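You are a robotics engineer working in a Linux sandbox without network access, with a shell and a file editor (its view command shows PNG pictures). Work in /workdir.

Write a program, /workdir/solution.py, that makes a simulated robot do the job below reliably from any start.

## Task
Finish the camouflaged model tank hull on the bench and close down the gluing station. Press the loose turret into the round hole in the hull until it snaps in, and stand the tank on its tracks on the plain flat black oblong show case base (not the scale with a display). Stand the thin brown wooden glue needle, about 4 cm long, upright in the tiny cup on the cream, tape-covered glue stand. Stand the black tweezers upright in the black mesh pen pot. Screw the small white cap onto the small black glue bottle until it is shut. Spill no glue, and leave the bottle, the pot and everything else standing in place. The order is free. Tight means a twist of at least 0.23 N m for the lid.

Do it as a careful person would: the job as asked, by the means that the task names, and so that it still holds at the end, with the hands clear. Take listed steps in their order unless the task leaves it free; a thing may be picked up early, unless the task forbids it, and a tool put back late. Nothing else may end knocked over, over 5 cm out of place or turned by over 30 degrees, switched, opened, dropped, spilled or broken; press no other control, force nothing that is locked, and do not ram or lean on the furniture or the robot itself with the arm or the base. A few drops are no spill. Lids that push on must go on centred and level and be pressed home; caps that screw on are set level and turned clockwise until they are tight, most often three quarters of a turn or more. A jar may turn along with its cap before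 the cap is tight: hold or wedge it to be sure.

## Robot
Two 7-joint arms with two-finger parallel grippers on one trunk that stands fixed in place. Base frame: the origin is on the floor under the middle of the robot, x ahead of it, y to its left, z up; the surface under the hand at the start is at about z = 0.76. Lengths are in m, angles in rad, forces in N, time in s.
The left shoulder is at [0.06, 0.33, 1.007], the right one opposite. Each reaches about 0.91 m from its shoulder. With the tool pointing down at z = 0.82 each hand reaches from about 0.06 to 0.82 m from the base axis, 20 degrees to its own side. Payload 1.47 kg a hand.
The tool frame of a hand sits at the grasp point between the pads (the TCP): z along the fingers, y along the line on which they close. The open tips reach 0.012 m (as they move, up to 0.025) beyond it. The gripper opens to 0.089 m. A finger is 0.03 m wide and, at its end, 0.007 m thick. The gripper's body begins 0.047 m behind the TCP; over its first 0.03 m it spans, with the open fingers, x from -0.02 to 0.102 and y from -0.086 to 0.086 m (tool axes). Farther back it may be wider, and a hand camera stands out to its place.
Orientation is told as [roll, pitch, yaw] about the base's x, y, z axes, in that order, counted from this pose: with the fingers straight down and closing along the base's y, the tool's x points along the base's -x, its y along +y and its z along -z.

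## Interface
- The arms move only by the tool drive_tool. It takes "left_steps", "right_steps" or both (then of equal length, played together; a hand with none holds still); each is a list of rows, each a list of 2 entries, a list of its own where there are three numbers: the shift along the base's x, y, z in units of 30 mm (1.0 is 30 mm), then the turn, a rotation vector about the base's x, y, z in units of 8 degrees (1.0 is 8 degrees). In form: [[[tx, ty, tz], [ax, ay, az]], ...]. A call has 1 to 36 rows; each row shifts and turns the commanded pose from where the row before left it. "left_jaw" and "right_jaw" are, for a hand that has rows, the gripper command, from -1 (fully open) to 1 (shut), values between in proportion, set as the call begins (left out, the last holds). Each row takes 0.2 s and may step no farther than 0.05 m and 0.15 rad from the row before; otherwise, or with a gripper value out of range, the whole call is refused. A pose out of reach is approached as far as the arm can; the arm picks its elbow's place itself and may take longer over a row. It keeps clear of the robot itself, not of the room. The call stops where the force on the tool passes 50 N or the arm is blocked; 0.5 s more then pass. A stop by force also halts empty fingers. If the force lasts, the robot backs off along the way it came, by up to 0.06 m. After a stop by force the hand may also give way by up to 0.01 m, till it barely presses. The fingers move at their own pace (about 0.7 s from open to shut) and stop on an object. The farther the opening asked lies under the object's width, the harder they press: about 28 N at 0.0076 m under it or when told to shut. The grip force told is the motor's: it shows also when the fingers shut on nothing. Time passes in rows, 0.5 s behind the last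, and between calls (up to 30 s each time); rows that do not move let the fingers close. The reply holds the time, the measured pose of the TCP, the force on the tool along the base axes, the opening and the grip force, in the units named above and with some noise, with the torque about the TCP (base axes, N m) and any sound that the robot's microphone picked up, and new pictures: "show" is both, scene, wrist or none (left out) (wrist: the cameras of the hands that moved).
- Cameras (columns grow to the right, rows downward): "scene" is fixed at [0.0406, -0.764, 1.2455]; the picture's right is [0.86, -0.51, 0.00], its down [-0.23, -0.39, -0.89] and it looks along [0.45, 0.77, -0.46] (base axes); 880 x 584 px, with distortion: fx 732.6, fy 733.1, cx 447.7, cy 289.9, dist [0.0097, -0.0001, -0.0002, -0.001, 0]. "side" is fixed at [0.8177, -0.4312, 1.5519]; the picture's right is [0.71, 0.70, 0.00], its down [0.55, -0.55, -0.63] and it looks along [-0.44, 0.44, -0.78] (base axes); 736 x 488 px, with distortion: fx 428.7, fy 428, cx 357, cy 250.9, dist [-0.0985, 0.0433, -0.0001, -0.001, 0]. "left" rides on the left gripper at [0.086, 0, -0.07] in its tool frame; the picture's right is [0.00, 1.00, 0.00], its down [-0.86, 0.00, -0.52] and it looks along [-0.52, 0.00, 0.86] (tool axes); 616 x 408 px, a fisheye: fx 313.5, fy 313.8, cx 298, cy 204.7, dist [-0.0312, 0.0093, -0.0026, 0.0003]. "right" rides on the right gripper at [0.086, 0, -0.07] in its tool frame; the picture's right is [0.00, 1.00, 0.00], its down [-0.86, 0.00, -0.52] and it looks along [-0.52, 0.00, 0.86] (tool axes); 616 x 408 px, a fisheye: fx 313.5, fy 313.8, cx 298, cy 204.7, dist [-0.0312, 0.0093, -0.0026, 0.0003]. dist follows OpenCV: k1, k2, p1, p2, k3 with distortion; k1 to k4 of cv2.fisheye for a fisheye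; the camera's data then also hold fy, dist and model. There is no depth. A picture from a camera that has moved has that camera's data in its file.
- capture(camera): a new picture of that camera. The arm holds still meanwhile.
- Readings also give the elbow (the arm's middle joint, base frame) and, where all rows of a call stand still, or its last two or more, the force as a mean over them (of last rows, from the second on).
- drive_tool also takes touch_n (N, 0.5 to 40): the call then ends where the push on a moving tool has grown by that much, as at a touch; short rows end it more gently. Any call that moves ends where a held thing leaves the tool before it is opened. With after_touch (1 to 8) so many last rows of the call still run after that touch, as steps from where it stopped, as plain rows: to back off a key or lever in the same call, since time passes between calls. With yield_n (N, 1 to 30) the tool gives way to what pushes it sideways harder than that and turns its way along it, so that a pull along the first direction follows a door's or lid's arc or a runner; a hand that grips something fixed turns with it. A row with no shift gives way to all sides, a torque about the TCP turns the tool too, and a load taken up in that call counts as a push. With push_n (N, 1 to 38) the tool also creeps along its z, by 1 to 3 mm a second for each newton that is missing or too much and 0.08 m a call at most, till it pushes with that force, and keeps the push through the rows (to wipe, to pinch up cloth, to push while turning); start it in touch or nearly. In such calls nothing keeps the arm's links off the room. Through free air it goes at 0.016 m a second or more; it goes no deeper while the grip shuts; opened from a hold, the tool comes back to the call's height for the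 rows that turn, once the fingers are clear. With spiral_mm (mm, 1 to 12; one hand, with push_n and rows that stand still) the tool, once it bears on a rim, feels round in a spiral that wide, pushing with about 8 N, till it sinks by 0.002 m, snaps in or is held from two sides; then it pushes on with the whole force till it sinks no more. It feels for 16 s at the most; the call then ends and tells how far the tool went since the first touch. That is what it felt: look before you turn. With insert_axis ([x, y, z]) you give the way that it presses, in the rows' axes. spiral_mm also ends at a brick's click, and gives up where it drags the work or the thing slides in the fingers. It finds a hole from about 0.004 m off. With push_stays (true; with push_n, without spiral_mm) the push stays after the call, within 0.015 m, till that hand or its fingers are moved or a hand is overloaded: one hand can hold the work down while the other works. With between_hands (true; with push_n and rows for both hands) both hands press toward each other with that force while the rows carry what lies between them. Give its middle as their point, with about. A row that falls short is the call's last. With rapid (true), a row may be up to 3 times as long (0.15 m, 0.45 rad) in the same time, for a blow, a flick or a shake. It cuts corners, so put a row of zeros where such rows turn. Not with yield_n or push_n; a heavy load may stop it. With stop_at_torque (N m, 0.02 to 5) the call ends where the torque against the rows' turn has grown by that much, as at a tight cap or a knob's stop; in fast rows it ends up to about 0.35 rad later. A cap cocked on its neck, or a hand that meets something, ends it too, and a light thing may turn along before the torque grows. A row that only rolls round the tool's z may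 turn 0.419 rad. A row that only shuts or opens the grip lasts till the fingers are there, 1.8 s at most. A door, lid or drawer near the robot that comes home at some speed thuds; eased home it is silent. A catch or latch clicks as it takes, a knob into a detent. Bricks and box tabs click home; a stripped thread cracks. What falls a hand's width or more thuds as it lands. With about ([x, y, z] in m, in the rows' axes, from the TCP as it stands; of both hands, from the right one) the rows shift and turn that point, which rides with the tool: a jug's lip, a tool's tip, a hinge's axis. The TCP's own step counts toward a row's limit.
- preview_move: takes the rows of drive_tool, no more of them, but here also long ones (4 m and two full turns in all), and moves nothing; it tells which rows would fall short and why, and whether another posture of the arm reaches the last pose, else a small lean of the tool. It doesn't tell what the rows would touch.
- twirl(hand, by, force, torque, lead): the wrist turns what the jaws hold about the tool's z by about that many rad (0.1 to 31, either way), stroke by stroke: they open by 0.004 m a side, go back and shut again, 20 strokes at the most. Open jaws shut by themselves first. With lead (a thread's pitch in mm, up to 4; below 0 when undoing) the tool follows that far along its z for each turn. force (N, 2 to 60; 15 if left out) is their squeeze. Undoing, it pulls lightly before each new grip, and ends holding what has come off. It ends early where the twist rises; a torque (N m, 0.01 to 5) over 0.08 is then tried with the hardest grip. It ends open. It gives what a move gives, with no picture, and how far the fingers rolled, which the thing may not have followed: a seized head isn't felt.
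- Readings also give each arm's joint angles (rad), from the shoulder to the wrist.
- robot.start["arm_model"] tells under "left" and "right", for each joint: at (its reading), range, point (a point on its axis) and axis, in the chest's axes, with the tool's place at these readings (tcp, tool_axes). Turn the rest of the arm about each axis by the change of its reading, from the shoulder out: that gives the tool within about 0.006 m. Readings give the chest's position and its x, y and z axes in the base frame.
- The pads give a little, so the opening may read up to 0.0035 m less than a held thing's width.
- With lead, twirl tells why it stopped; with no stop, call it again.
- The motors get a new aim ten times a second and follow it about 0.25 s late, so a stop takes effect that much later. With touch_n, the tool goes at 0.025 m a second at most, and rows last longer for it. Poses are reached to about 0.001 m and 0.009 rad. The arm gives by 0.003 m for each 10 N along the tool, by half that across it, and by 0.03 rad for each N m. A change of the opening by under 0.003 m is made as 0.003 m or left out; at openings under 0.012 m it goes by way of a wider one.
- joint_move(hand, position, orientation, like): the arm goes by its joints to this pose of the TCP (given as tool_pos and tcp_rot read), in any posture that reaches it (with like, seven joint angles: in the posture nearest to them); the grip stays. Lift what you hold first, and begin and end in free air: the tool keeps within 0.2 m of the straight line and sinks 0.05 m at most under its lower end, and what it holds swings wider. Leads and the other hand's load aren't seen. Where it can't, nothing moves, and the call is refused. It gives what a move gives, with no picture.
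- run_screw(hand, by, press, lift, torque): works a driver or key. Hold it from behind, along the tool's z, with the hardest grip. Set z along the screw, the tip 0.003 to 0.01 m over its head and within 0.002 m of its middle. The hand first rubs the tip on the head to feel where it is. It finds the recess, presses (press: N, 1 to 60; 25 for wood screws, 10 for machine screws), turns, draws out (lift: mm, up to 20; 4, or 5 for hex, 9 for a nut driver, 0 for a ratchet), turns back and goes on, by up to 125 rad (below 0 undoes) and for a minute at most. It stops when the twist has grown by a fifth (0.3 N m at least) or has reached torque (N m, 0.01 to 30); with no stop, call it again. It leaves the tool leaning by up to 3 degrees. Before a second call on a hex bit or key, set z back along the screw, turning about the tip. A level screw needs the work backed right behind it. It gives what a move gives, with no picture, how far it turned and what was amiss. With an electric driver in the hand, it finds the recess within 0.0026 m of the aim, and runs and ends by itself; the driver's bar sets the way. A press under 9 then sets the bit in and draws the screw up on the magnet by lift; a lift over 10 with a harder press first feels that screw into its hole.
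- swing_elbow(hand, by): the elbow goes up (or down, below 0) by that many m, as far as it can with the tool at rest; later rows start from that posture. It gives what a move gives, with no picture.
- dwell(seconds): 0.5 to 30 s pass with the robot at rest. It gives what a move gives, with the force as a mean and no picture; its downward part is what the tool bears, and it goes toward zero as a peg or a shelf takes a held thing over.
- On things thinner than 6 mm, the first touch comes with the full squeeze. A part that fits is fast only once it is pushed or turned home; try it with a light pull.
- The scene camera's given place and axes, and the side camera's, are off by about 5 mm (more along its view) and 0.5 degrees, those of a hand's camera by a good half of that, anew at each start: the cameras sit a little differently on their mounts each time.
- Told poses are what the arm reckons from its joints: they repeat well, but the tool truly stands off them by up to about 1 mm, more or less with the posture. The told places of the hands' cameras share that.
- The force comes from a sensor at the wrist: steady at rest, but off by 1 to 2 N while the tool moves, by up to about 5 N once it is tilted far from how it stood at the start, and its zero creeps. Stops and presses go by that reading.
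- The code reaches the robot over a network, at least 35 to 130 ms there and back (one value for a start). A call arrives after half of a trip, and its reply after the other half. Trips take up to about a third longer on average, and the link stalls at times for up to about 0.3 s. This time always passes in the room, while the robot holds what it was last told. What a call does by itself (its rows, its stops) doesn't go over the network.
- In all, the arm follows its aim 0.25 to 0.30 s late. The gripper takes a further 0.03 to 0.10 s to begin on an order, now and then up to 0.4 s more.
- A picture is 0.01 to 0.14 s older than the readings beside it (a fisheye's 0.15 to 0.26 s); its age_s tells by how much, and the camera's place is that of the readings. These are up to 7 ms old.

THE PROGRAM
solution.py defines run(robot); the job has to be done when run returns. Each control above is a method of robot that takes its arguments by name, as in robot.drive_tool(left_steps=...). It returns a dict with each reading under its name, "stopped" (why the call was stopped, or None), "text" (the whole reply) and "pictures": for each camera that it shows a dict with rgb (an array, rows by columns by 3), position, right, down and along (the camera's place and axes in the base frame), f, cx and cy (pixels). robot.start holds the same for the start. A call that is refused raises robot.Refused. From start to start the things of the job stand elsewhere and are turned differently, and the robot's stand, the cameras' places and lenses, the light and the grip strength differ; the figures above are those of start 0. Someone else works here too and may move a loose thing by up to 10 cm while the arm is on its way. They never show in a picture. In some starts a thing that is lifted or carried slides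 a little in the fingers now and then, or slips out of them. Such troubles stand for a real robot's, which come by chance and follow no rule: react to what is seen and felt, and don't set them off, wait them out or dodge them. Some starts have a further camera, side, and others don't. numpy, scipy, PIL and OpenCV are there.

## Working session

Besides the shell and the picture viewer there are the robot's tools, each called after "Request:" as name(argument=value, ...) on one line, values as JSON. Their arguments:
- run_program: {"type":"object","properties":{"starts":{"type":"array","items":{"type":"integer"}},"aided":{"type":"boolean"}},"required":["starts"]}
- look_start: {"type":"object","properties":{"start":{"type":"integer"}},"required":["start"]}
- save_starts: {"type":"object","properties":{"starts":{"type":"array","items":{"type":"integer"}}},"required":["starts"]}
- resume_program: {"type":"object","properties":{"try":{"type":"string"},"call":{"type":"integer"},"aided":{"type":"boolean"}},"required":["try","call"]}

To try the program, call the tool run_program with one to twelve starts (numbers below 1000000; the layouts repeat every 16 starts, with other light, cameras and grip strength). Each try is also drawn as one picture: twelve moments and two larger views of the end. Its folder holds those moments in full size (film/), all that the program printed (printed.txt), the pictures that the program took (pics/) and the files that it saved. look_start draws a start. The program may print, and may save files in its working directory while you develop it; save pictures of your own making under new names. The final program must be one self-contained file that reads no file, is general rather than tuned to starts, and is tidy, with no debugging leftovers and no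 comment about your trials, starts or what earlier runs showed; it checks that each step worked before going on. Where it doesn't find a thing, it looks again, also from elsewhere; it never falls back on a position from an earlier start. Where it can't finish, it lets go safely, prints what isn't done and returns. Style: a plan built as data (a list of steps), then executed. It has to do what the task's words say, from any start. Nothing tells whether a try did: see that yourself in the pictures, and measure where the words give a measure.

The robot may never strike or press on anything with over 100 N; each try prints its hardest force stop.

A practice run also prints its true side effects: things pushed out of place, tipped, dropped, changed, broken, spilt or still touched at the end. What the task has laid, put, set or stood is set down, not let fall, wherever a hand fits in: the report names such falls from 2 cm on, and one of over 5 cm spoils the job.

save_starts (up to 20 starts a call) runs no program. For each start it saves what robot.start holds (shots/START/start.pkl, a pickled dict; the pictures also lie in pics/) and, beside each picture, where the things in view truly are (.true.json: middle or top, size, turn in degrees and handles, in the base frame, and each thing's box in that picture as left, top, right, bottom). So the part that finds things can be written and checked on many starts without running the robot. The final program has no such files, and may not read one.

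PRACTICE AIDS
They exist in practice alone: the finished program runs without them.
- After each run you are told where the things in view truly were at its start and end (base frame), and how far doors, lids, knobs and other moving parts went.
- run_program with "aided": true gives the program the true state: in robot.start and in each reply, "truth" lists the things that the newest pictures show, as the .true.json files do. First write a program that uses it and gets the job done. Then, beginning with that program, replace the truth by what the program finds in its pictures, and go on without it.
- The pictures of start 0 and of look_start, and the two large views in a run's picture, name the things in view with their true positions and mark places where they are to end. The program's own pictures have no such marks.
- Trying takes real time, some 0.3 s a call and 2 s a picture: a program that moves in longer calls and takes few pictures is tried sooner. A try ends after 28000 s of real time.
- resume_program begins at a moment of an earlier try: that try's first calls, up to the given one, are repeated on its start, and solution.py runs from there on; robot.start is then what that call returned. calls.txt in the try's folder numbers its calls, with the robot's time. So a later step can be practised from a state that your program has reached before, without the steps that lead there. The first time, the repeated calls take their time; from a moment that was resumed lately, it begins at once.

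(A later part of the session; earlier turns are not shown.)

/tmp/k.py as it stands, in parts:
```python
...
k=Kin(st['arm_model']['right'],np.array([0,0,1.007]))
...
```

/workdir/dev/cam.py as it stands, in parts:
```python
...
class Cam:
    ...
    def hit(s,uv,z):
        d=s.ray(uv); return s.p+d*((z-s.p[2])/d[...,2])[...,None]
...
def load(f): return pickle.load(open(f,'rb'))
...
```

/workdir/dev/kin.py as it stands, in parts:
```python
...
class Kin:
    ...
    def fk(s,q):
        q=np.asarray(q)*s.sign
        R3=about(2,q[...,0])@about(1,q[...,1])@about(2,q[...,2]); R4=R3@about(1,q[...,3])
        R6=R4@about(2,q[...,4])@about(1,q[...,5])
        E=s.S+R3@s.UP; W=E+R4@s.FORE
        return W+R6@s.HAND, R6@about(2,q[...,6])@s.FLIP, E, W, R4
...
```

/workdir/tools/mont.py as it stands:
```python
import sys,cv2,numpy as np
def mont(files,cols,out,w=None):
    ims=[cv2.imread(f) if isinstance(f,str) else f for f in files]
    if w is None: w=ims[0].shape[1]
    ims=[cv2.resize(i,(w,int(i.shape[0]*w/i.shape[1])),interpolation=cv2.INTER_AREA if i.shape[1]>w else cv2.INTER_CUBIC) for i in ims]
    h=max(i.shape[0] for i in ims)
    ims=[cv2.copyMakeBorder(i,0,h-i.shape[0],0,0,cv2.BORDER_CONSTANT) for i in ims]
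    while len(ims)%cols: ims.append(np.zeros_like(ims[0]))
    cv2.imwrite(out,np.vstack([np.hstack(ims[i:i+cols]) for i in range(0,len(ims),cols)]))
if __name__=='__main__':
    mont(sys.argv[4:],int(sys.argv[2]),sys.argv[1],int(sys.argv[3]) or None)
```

View /workdir/view/a.png

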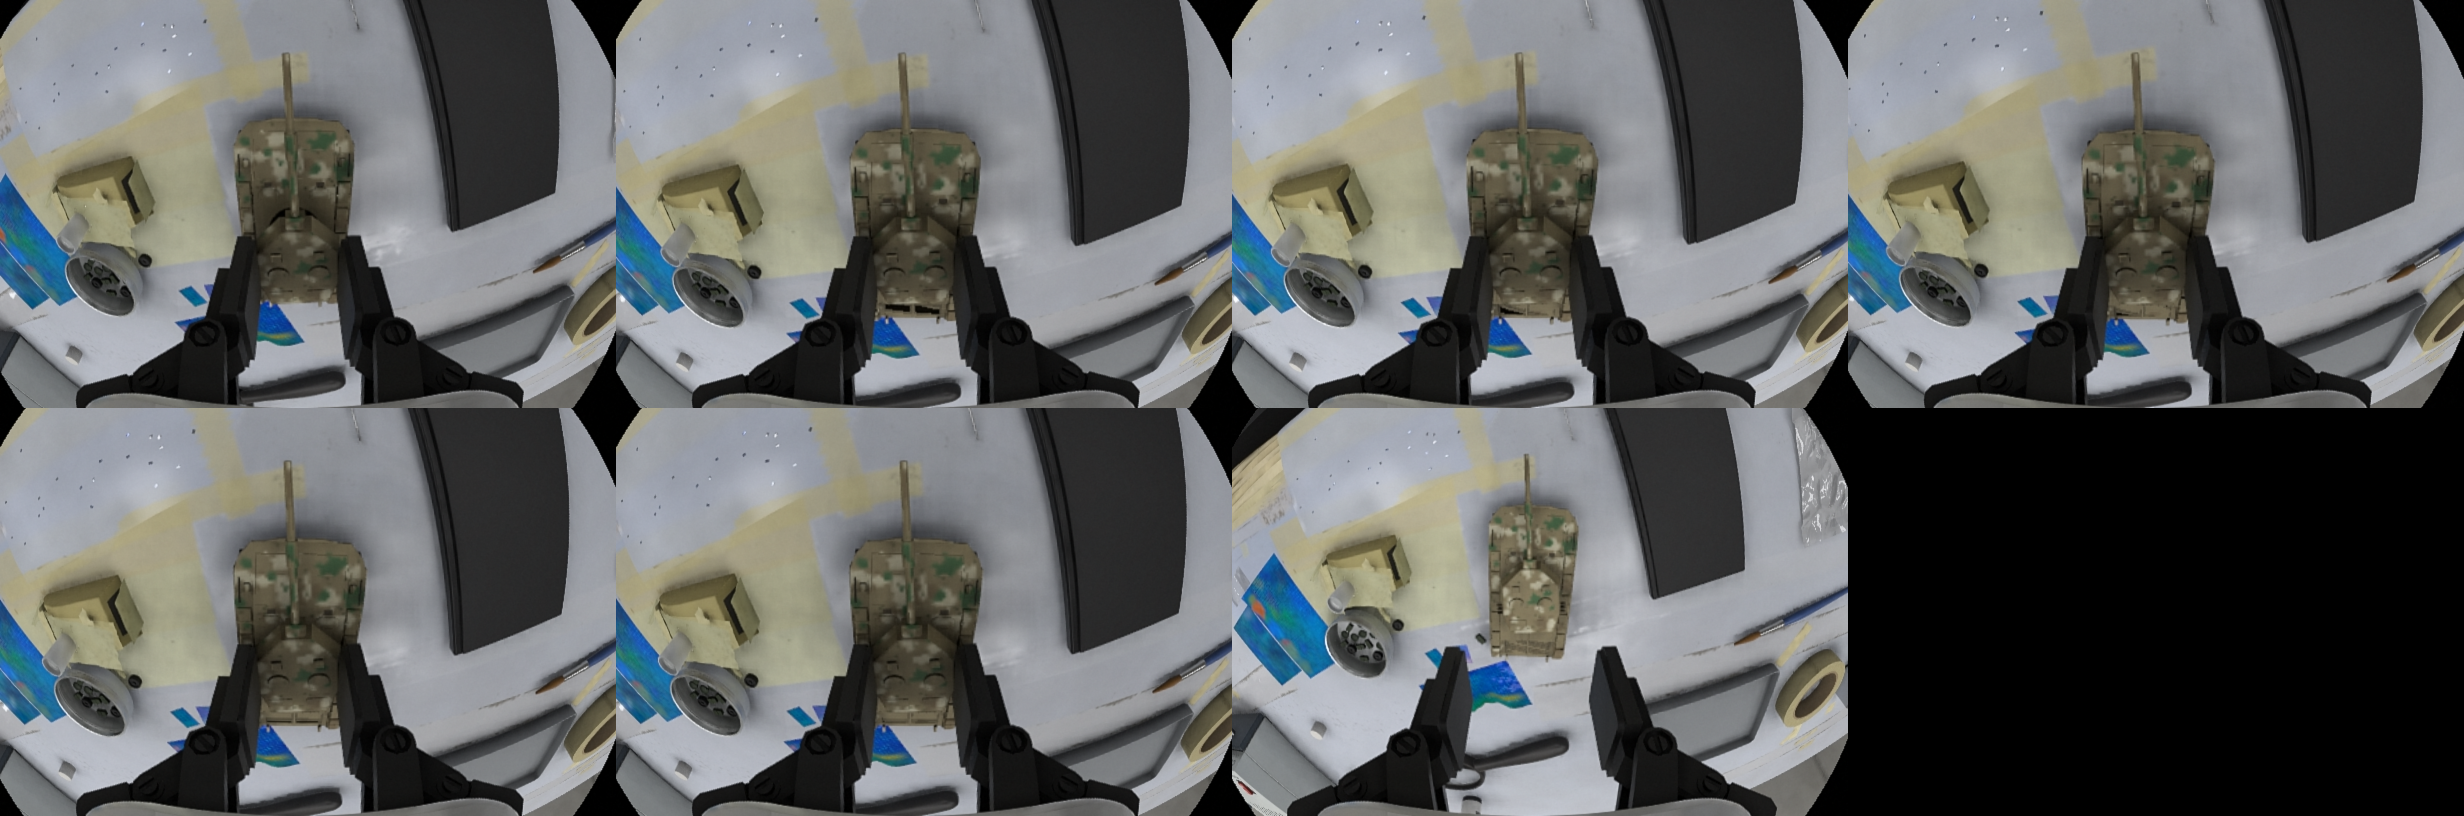

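```bash
cd /workdir; python tools/mont.py view/a.png 3 700 shots/0/pics/000_side.png shots/3/pics/000_scene.png shots/7/pics/000_scene.png shots/8/pics/000_scene.png shots/6/pics/000_scene.png shots/13/pics/000_scene.png
```

```text
(no output)
```

View /workdir/view/a.png

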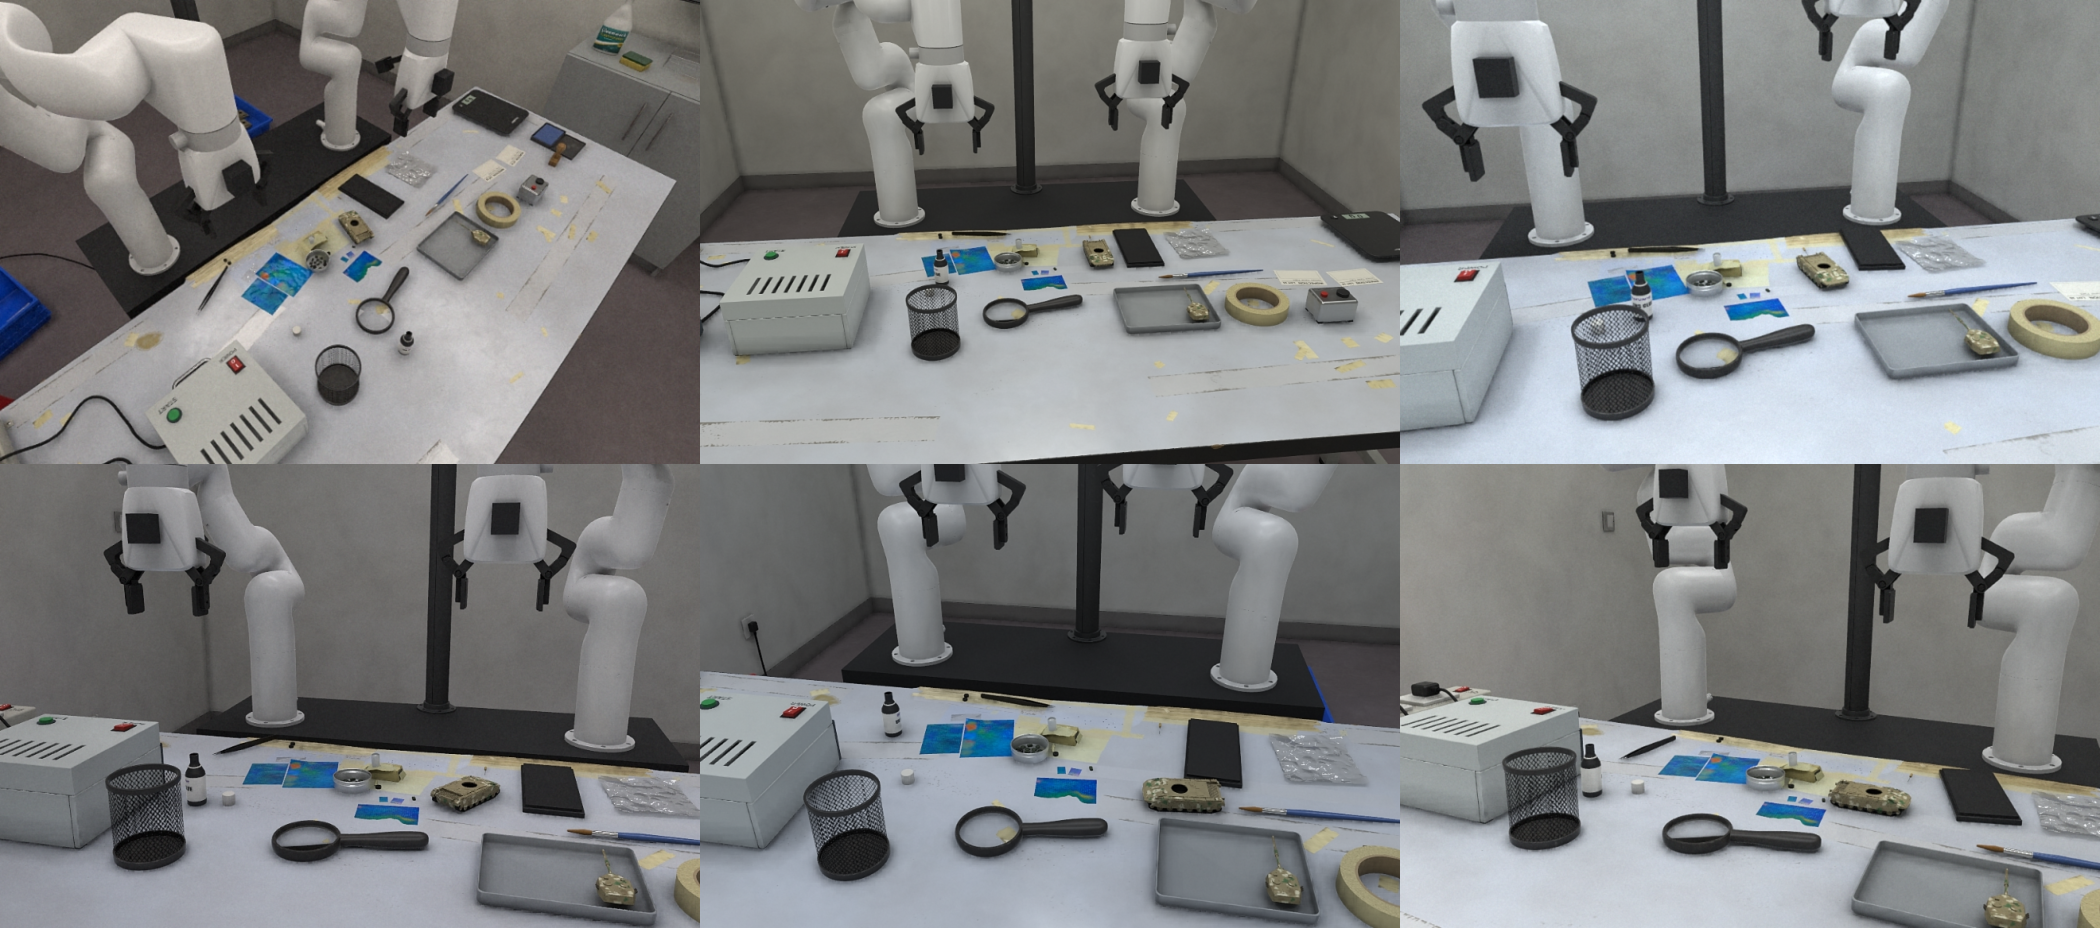

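```bash
cd /workdir; cat > /tmp/v.py <<'E'
import sys,glob,re; sys.path.insert(0,'dev'); sys.path.insert(0,'tools')
from cam import *
exec(open('dev/base.py').read()); exec(open('dev/kin.py').read())
for s,uv in ((3,(326,187)),(7,(316,199)),(6,(387,172))):
    d=load(f'shots/{s}/start.pkl'); c=Cam(d['pictures']['scene']); k=c.rgb.shape[1]/700
    print(c.hit(np.array(uv)*k,0.745))
d=load('shots/0/start.pkl'); print(d['arm_model']['left']['range'],d['arm_model']['right']['range'])
K={h:Kin(d['arm_model'][h],np.array([0,0,1.007])) for h in('left','right')}
def jac(k,q):
    p,R=k.fk(q)[:2]; J=np.zeros((6,7))
    for i in range(7):
        e=q.copy(); e[i]+=1e-5; p2,R2=k.fk(e)[:2]; J[:3,i]=(p2-p)/1e-5; J[3:,i]=Rot.from_matrix(R2@R.T).as_rotvec()/1e-5
    return p,R,J
def follow(k,q,p1,R1,n=30):
    p0,Ra=k.fk(q)[:2]; w=Rot.from_matrix(R1@Ra.T).as_rotvec()
    for t in np.linspace(0,1,n+1)[1:]:
        for _ in range(2):
            p,R,J=jac(k,q); e=np.r_[p0+t*(p1-p0)-p,Rot.from_matrix(Rot.from_rotvec(w*t).as_matrix()@Ra@R.T).as_rotvec()]
            q=q+np.linalg.pinv(J)@e
    return q
np.set_printoptions(precision=2,suppress=True)
for r in ('002','003','005','006','007','010'):
    last={}
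    for l in open(f'runs/{r}_start0/printed.txt'):
        m=re.match(r'(j?move) (\w+) .* q (\[.*?\])',l)
        if not m: continue
        h=m[2]; q=np.array(eval(m[3]))
        if m[1]=='move' and h in last and abs(q-last[h]).max()>0.4:
            f=follow(K[h],last[h],*K[h].fk(q)[:2]); print(r,h,last[h],'->',q,'diff',f-q)
        last[h]=q
E
python /tmp/v.py
```

```text
[-0.15327182  0.00488772  0.745     ]
[-0.09128912  0.00085404  0.745     ]
[-0.10634417 -0.01272944  0.745     ]
[[-3.05433, 3.05433], [-2.02458, 2.05949], [-3.05433, 3.05433], [-0.05236, 3.15905], [-3.05433, 3.05433], [-1.65806, 3.10669], [-3.05433, 3.05433]] [[-3.05433, 3.05433], [-2.02458, 2.05949], [-3.05433, 3.05433], [-0.05236, 3.15905], [-3.05433, 3.05433], [-1.65806, 3.10669], [-3.05433, 3.05433]]
002 left [ 0.23  0.34 -0.12  1.97  0.05  0.84 -3.06] -> [ 0.12  0.73 -0.02  1.38  0.05  1.38 -3.06] diff [ 0.05  0.   -0.07 -0.    0.04  0.   -0.03]
002 left [ 0.12  0.73 -0.02  1.38  0.05  1.38 -3.06] -> [-1.28  0.53  1.24  2.4  -0.85  0.29 -3.06] diff [ 1.1  -0.39 -0.95  0.02  1.5  -0.06 -1.12]
002 left [-1.28  0.53  1.24  2.4  -0.85  0.29 -3.06] -> [-1.07  0.24  1.77  2.46 -0.36  0.77 -2.17] diff [-0.11 -0.08  0.11  0.01  0.12 -0.02 -0.09]
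002 left [-1.07  0.24  1.77  2.46 -0.36  0.77 -2.17] -> [-1.63  0.41  2.17  2.82 -1.26  0.35 -1.99] diff [ 0.01  0.01 -0.01 -0.   -0.01  0.01  0.01]
002 left [-1.63  0.41  2.17  2.82 -1.26  0.35 -1.99] -> [-1.46  0.48  2.1   2.79 -0.65  0.72 -1.93] diff [-0. -0.  0.  0.  0. -0. -0.]
002 left [-1.46  0.48  2.1   2.79 -0.65  0.72 -1.93] -> [-1.24  0.59  1.9   2.75 -0.82  0.8  -2.81] diff [-0. -0.  0.  0.  0. -0. -0.]
002 left [-1.24  0.59  1.9   2.75 -0.82  0.8  -2.81] -> [-0.27  0.53  1.29  2.17 -0.66  0.93 -2.78] diff [ 0.01 -0.03 -0.02  0.    0.03 -0.02 -0.02]
002 left [-0.27  0.53  1.29  2.17 -0.66  0.93 -2.78] -> [-0.01  0.7   1.03  1.81 -0.4   1.26 -2.32] diff [-0.  0.  0. -0. -0.  0.  0.]
002 left [-0.01  0.7   1.03  1.81 -0.4   1.26 -2.32] -> [-1.9   0.82  2.26  2.34 -0.6   1.43 -2.49] diff [-0. -0.  0.  0.  0. -0. -0.]
002 right [ 0.75 -1.   -0.71  3.06 -0.68  1.07 -2.45] -> [ 1.78 -0.41 -1.49  2.35 -0.53  0.9  -3.01] diff [-0.08  0.19  0.05  0.02  0.24 -0.08 -0.18]
002 right [ 2.14 -0.52 -1.55  2.02 -0.57  1.2  -2.85] -> [ 2.91 -1.02 -2.02  1.21 -0.89  1.41 -2.88] diff [ 0.03  0.06 -0.1   0.01  0.1  -0.05 -0.03]
002 right [ 2.91 -1.02 -2.02  1.21 -0.89  1.41 -2.88] -> [ 2.15 -0.68 -1.5   2.   -0.71  1.28 -2.76] diff [ 0. -0.  0. -0. -0.  0.  0.]
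002 right [ 2.28 -0.79 -1.73  1.66 -0.79  1.4  -3.  ] -> [ 0.95 -1.07 -0.81  2.45 -0.69  1.58 -2.67] diff [ 0.01 -0.01 -0.   -0.   -0.01  0.01  0.01]
003 left [ 1.46 -0.14 -0.37  2.25 -0.06  1.03 -2.02] -> [ 1.23  0.4  -0.54  1.83  0.49  1.35 -2.65] diff [-0.04 -0.01  0.05  0.   -0.02 -0.01  0.01]
003 left [ 1.23  0.4  -0.54  1.83  0.49  1.35 -2.65] -> [ 1.39  0.06 -0.45  2.3   0.04  0.79 -3.01] diff [ 0.04  0.   -0.04 -0.    0.    0.   -0.  ]
003 left [ 1.39  0.06 -0.45  2.3   0.04  0.79 -3.01] -> [-0.34  0.96  1.68  2.01 -0.95  1.57 -3.06] diff [ 1.71 -0.87 -2.09  0.08  0.89 -0.46 -0.66]
003 left [-0.34  0.96  1.68  2.01 -0.95  1.57 -3.06] -> [-0.15  1.72  2.04  2.01 -1.48  2.19 -3.06] diff [-0.22 -0.71 -0.36  0.04  0.46 -0.65 -0.18]
003 left [-0.04  1.87  2.14  2.03 -1.62  2.36 -3.06] -> [-0.68  1.86  1.89  2.36 -1.44  1.71 -2.55] diff [ 0.26  0.46  0.29 -0.   -0.25  0.47  0.  ]
003 left [-0.68  1.86  1.89  2.36 -1.44  1.71 -2.55] -> [-0.02  1.38  1.68  1.75 -1.23  1.93 -1.73] diff [ 0.01  0.07  0.05 -0.   -0.05  0.06  0.02]
003 left [-0.38  1.31  2.02  1.84 -1.18  1.91 -1.55] -> [-1.39  1.73  2.56  2.14 -1.04  2.47 -2.21] diff [ 0.06  0.03  0.03 -0.01 -0.01  0.05  0.04]
003 right [ 0.78 -1.13 -0.68  2.36 -0.62  1.77 -2.83] -> [ 1.19 -0.38 -0.21  2.47 -0.09  1.05 -2.1 ] diff [ 0.02 -0.   -0.02 -0.   -0.01  0.    0.01]
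003 right [ 1.19 -0.38 -0.21  2.47 -0.09  1.05 -2.1 ] -> [ 1.08  0.22 -0.47  2.04  0.36  1.3  -2.71] diff [-0. -0.  0.  0. -0. -0.  0.]
003 right [ 1.08  0.22 -0.47  2.04  0.36  1.3  -2.71] -> [ 1.21 -0.08 -0.34  2.46 -0.04  0.76 -1.46] diff [ 0.03 -0.   -0.03 -0.   -0.    0.    0.  ]
003 right [ 1.21 -0.08 -0.34  2.46 -0.04  0.76 -1.46] -> [ 1.18 -0.23 -0.37  2.48  0.05  0.75 -0.79] diff [-0.05  0.    0.05 -0.    0.02  0.   -0.01]
003 right [ 1.18 -0.23 -0.37  2.48  0.05  0.75 -0.79] -> [ 1.08 -0.03 -0.26  2.4  -0.01  0.77  0.05] diff [ 0.03 -0.   -0.03 -0.   -0.    0.    0.  ]
003 right [ 1.08 -0.03 -0.26  2.4  -0.01  0.77  0.05] -> [ 1.02 -0.05 -0.27  2.2  -0.01  0.98  0.58] diff [ 0.02 -0.   -0.02 -0.   -0.    0.    0.  ]
003 right [ 1.02 -0.05 -0.27  2.2  -0.01  0.98  0.58] -> [ 0.85 -0.33 -0.04  2.88 -0.99  0.21  0.76] diff [-0.04 -0.    0.04  0.    0.03 -0.01 -0.02]
003 right [ 0.85 -0.33 -0.04  2.88 -0.99  0.21  0.76] -> [ 1.39  0.29 -0.5   1.98  0.08  1.22 -1.23] diff [-0.01 -0.    0.01  0.   -0.   -0.    0.  ]
003 right [ 1.39  0.29 -0.5   1.98  0.08  1.22 -1.23] -> [ 1.34 -0.25 -0.68  2.68  0.26  0.53 -2.31] diff [ 0.03 -0.01 -0.03  0.   -0.02 -0.    0.02]
003 right [ 1.34 -0.25 -0.68  2.68  0.26  0.53 -2.31] -> [ 1.27 -0.27 -0.61  2.17 -0.16  1.2  -2.4 ] diff [-0.02  0.    0.02  0.    0.01 -0.   -0.01]
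003 right [ 1.27 -0.27 -0.61  2.17 -0.16  1.2  -2.4 ] -> [ 0.62 -0.86 -1.01  2.82 -0.83  1.05 -2.84] diff [-0.01  0.01  0.01  0.    0.01 -0.01 -0.  ]
003 right [ 0.68 -0.67 -1.19  2.86 -0.92  0.81 -2.82] -> [ 1.17 -0.49 -1.47  2.6  -0.64  1.09 -2.9 ] diff [-0.02  0.06  0.02  0.01  0.05 -0.03 -0.04]
003 right [ 1.19 -0.55 -1.48  2.59 -0.69  1.13 -2.85] -> [ 1.83 -0.71 -1.98  2.22 -0.6   1.58 -2.81] diff [ 0.02  0.03 -0.02  0.    0.02 -0.02 -0.02]
003 right [ 1.82 -0.71 -1.97  2.21 -0.61  1.58 -2.8 ] -> [ 0.41 -0.94 -1.36  3.05 -1.48  0.64 -2.71] diff [-0.02  0.06  0.03  0.    0.03 -0.06 -0.01]
003 right [ 0.41 -0.93 -1.36  3.05 -1.48  0.63 -2.71] -> [ 0.93 -0.83 -0.62  2.49 -0.45  1.4  -2.57] diff [ 0.01 -0.   -0.01 -0.   -0.01  0.    0.01]
006 right [ 0.32 -0.18  0.1   1.89  0.54  1.24 -1.28] -> [ 0.26 -0.22 -0.03  2.31  0.63  1.02 -1.67] diff [-0.  0.  0. -0.  0.  0. -0.]
006 right [ 0.26 -0.22 -0.03  2.31  0.63  1.02 -1.67] -> [ 0.02 -0.63 -0.06  2.21 -0.04  1.55 -1.59] diff [ 0.01 -0.   -0.01 -0.   -0.01  0.    0.01]
006 right [ 0.28 -0.18  0.13  1.88  0.55  1.25 -1.28] -> [ 0.22 -0.22  0.    2.31  0.63  1.02 -1.68] diff [-0.  0.  0. -0.  0.  0. -0.]
006 right [ 0.22 -0.22  0.    2.31  0.63  1.02 -1.68] -> [ 0.02 -0.63 -0.06  2.21 -0.03  1.55 -1.6 ] diff [-0.02  0.    0.01  0.    0.01 -0.   -0.01]
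007 right [ 0.56 -0.07 -0.3   2.25 -0.02  0.95 -2.69] -> [ 0.54  0.69 -0.25  1.21  0.16  1.25 -2.67] diff [-0.01 -0.    0.02  0.   -0.01 -0.    0.01]
010 left [-1.74  0.79  2.04  2.13  0.06  1.13 -2.82] -> [-1.53  1.34  1.84  2.36 -0.06  0.76 -2.82] diff [-0.06 -0.21  0.   -0.01  0.31  0.02 -0.23]
010 left [-1.53  1.34  1.84  2.36 -0.06  0.76 -2.82] -> [-1.46  0.9   1.97  2.19 -0.26  0.97 -2.52] diff [-0.03 -0.06  0.01  0.    0.07 -0.01 -0.06]
010 left [-1.46  0.9   1.97  2.19 -0.26  0.97 -2.52] -> [-1.28  0.4   1.94  1.83 -0.31  1.42 -2.43] diff [ 0.01  0.01 -0.   -0.   -0.01  0.    0.01]
```

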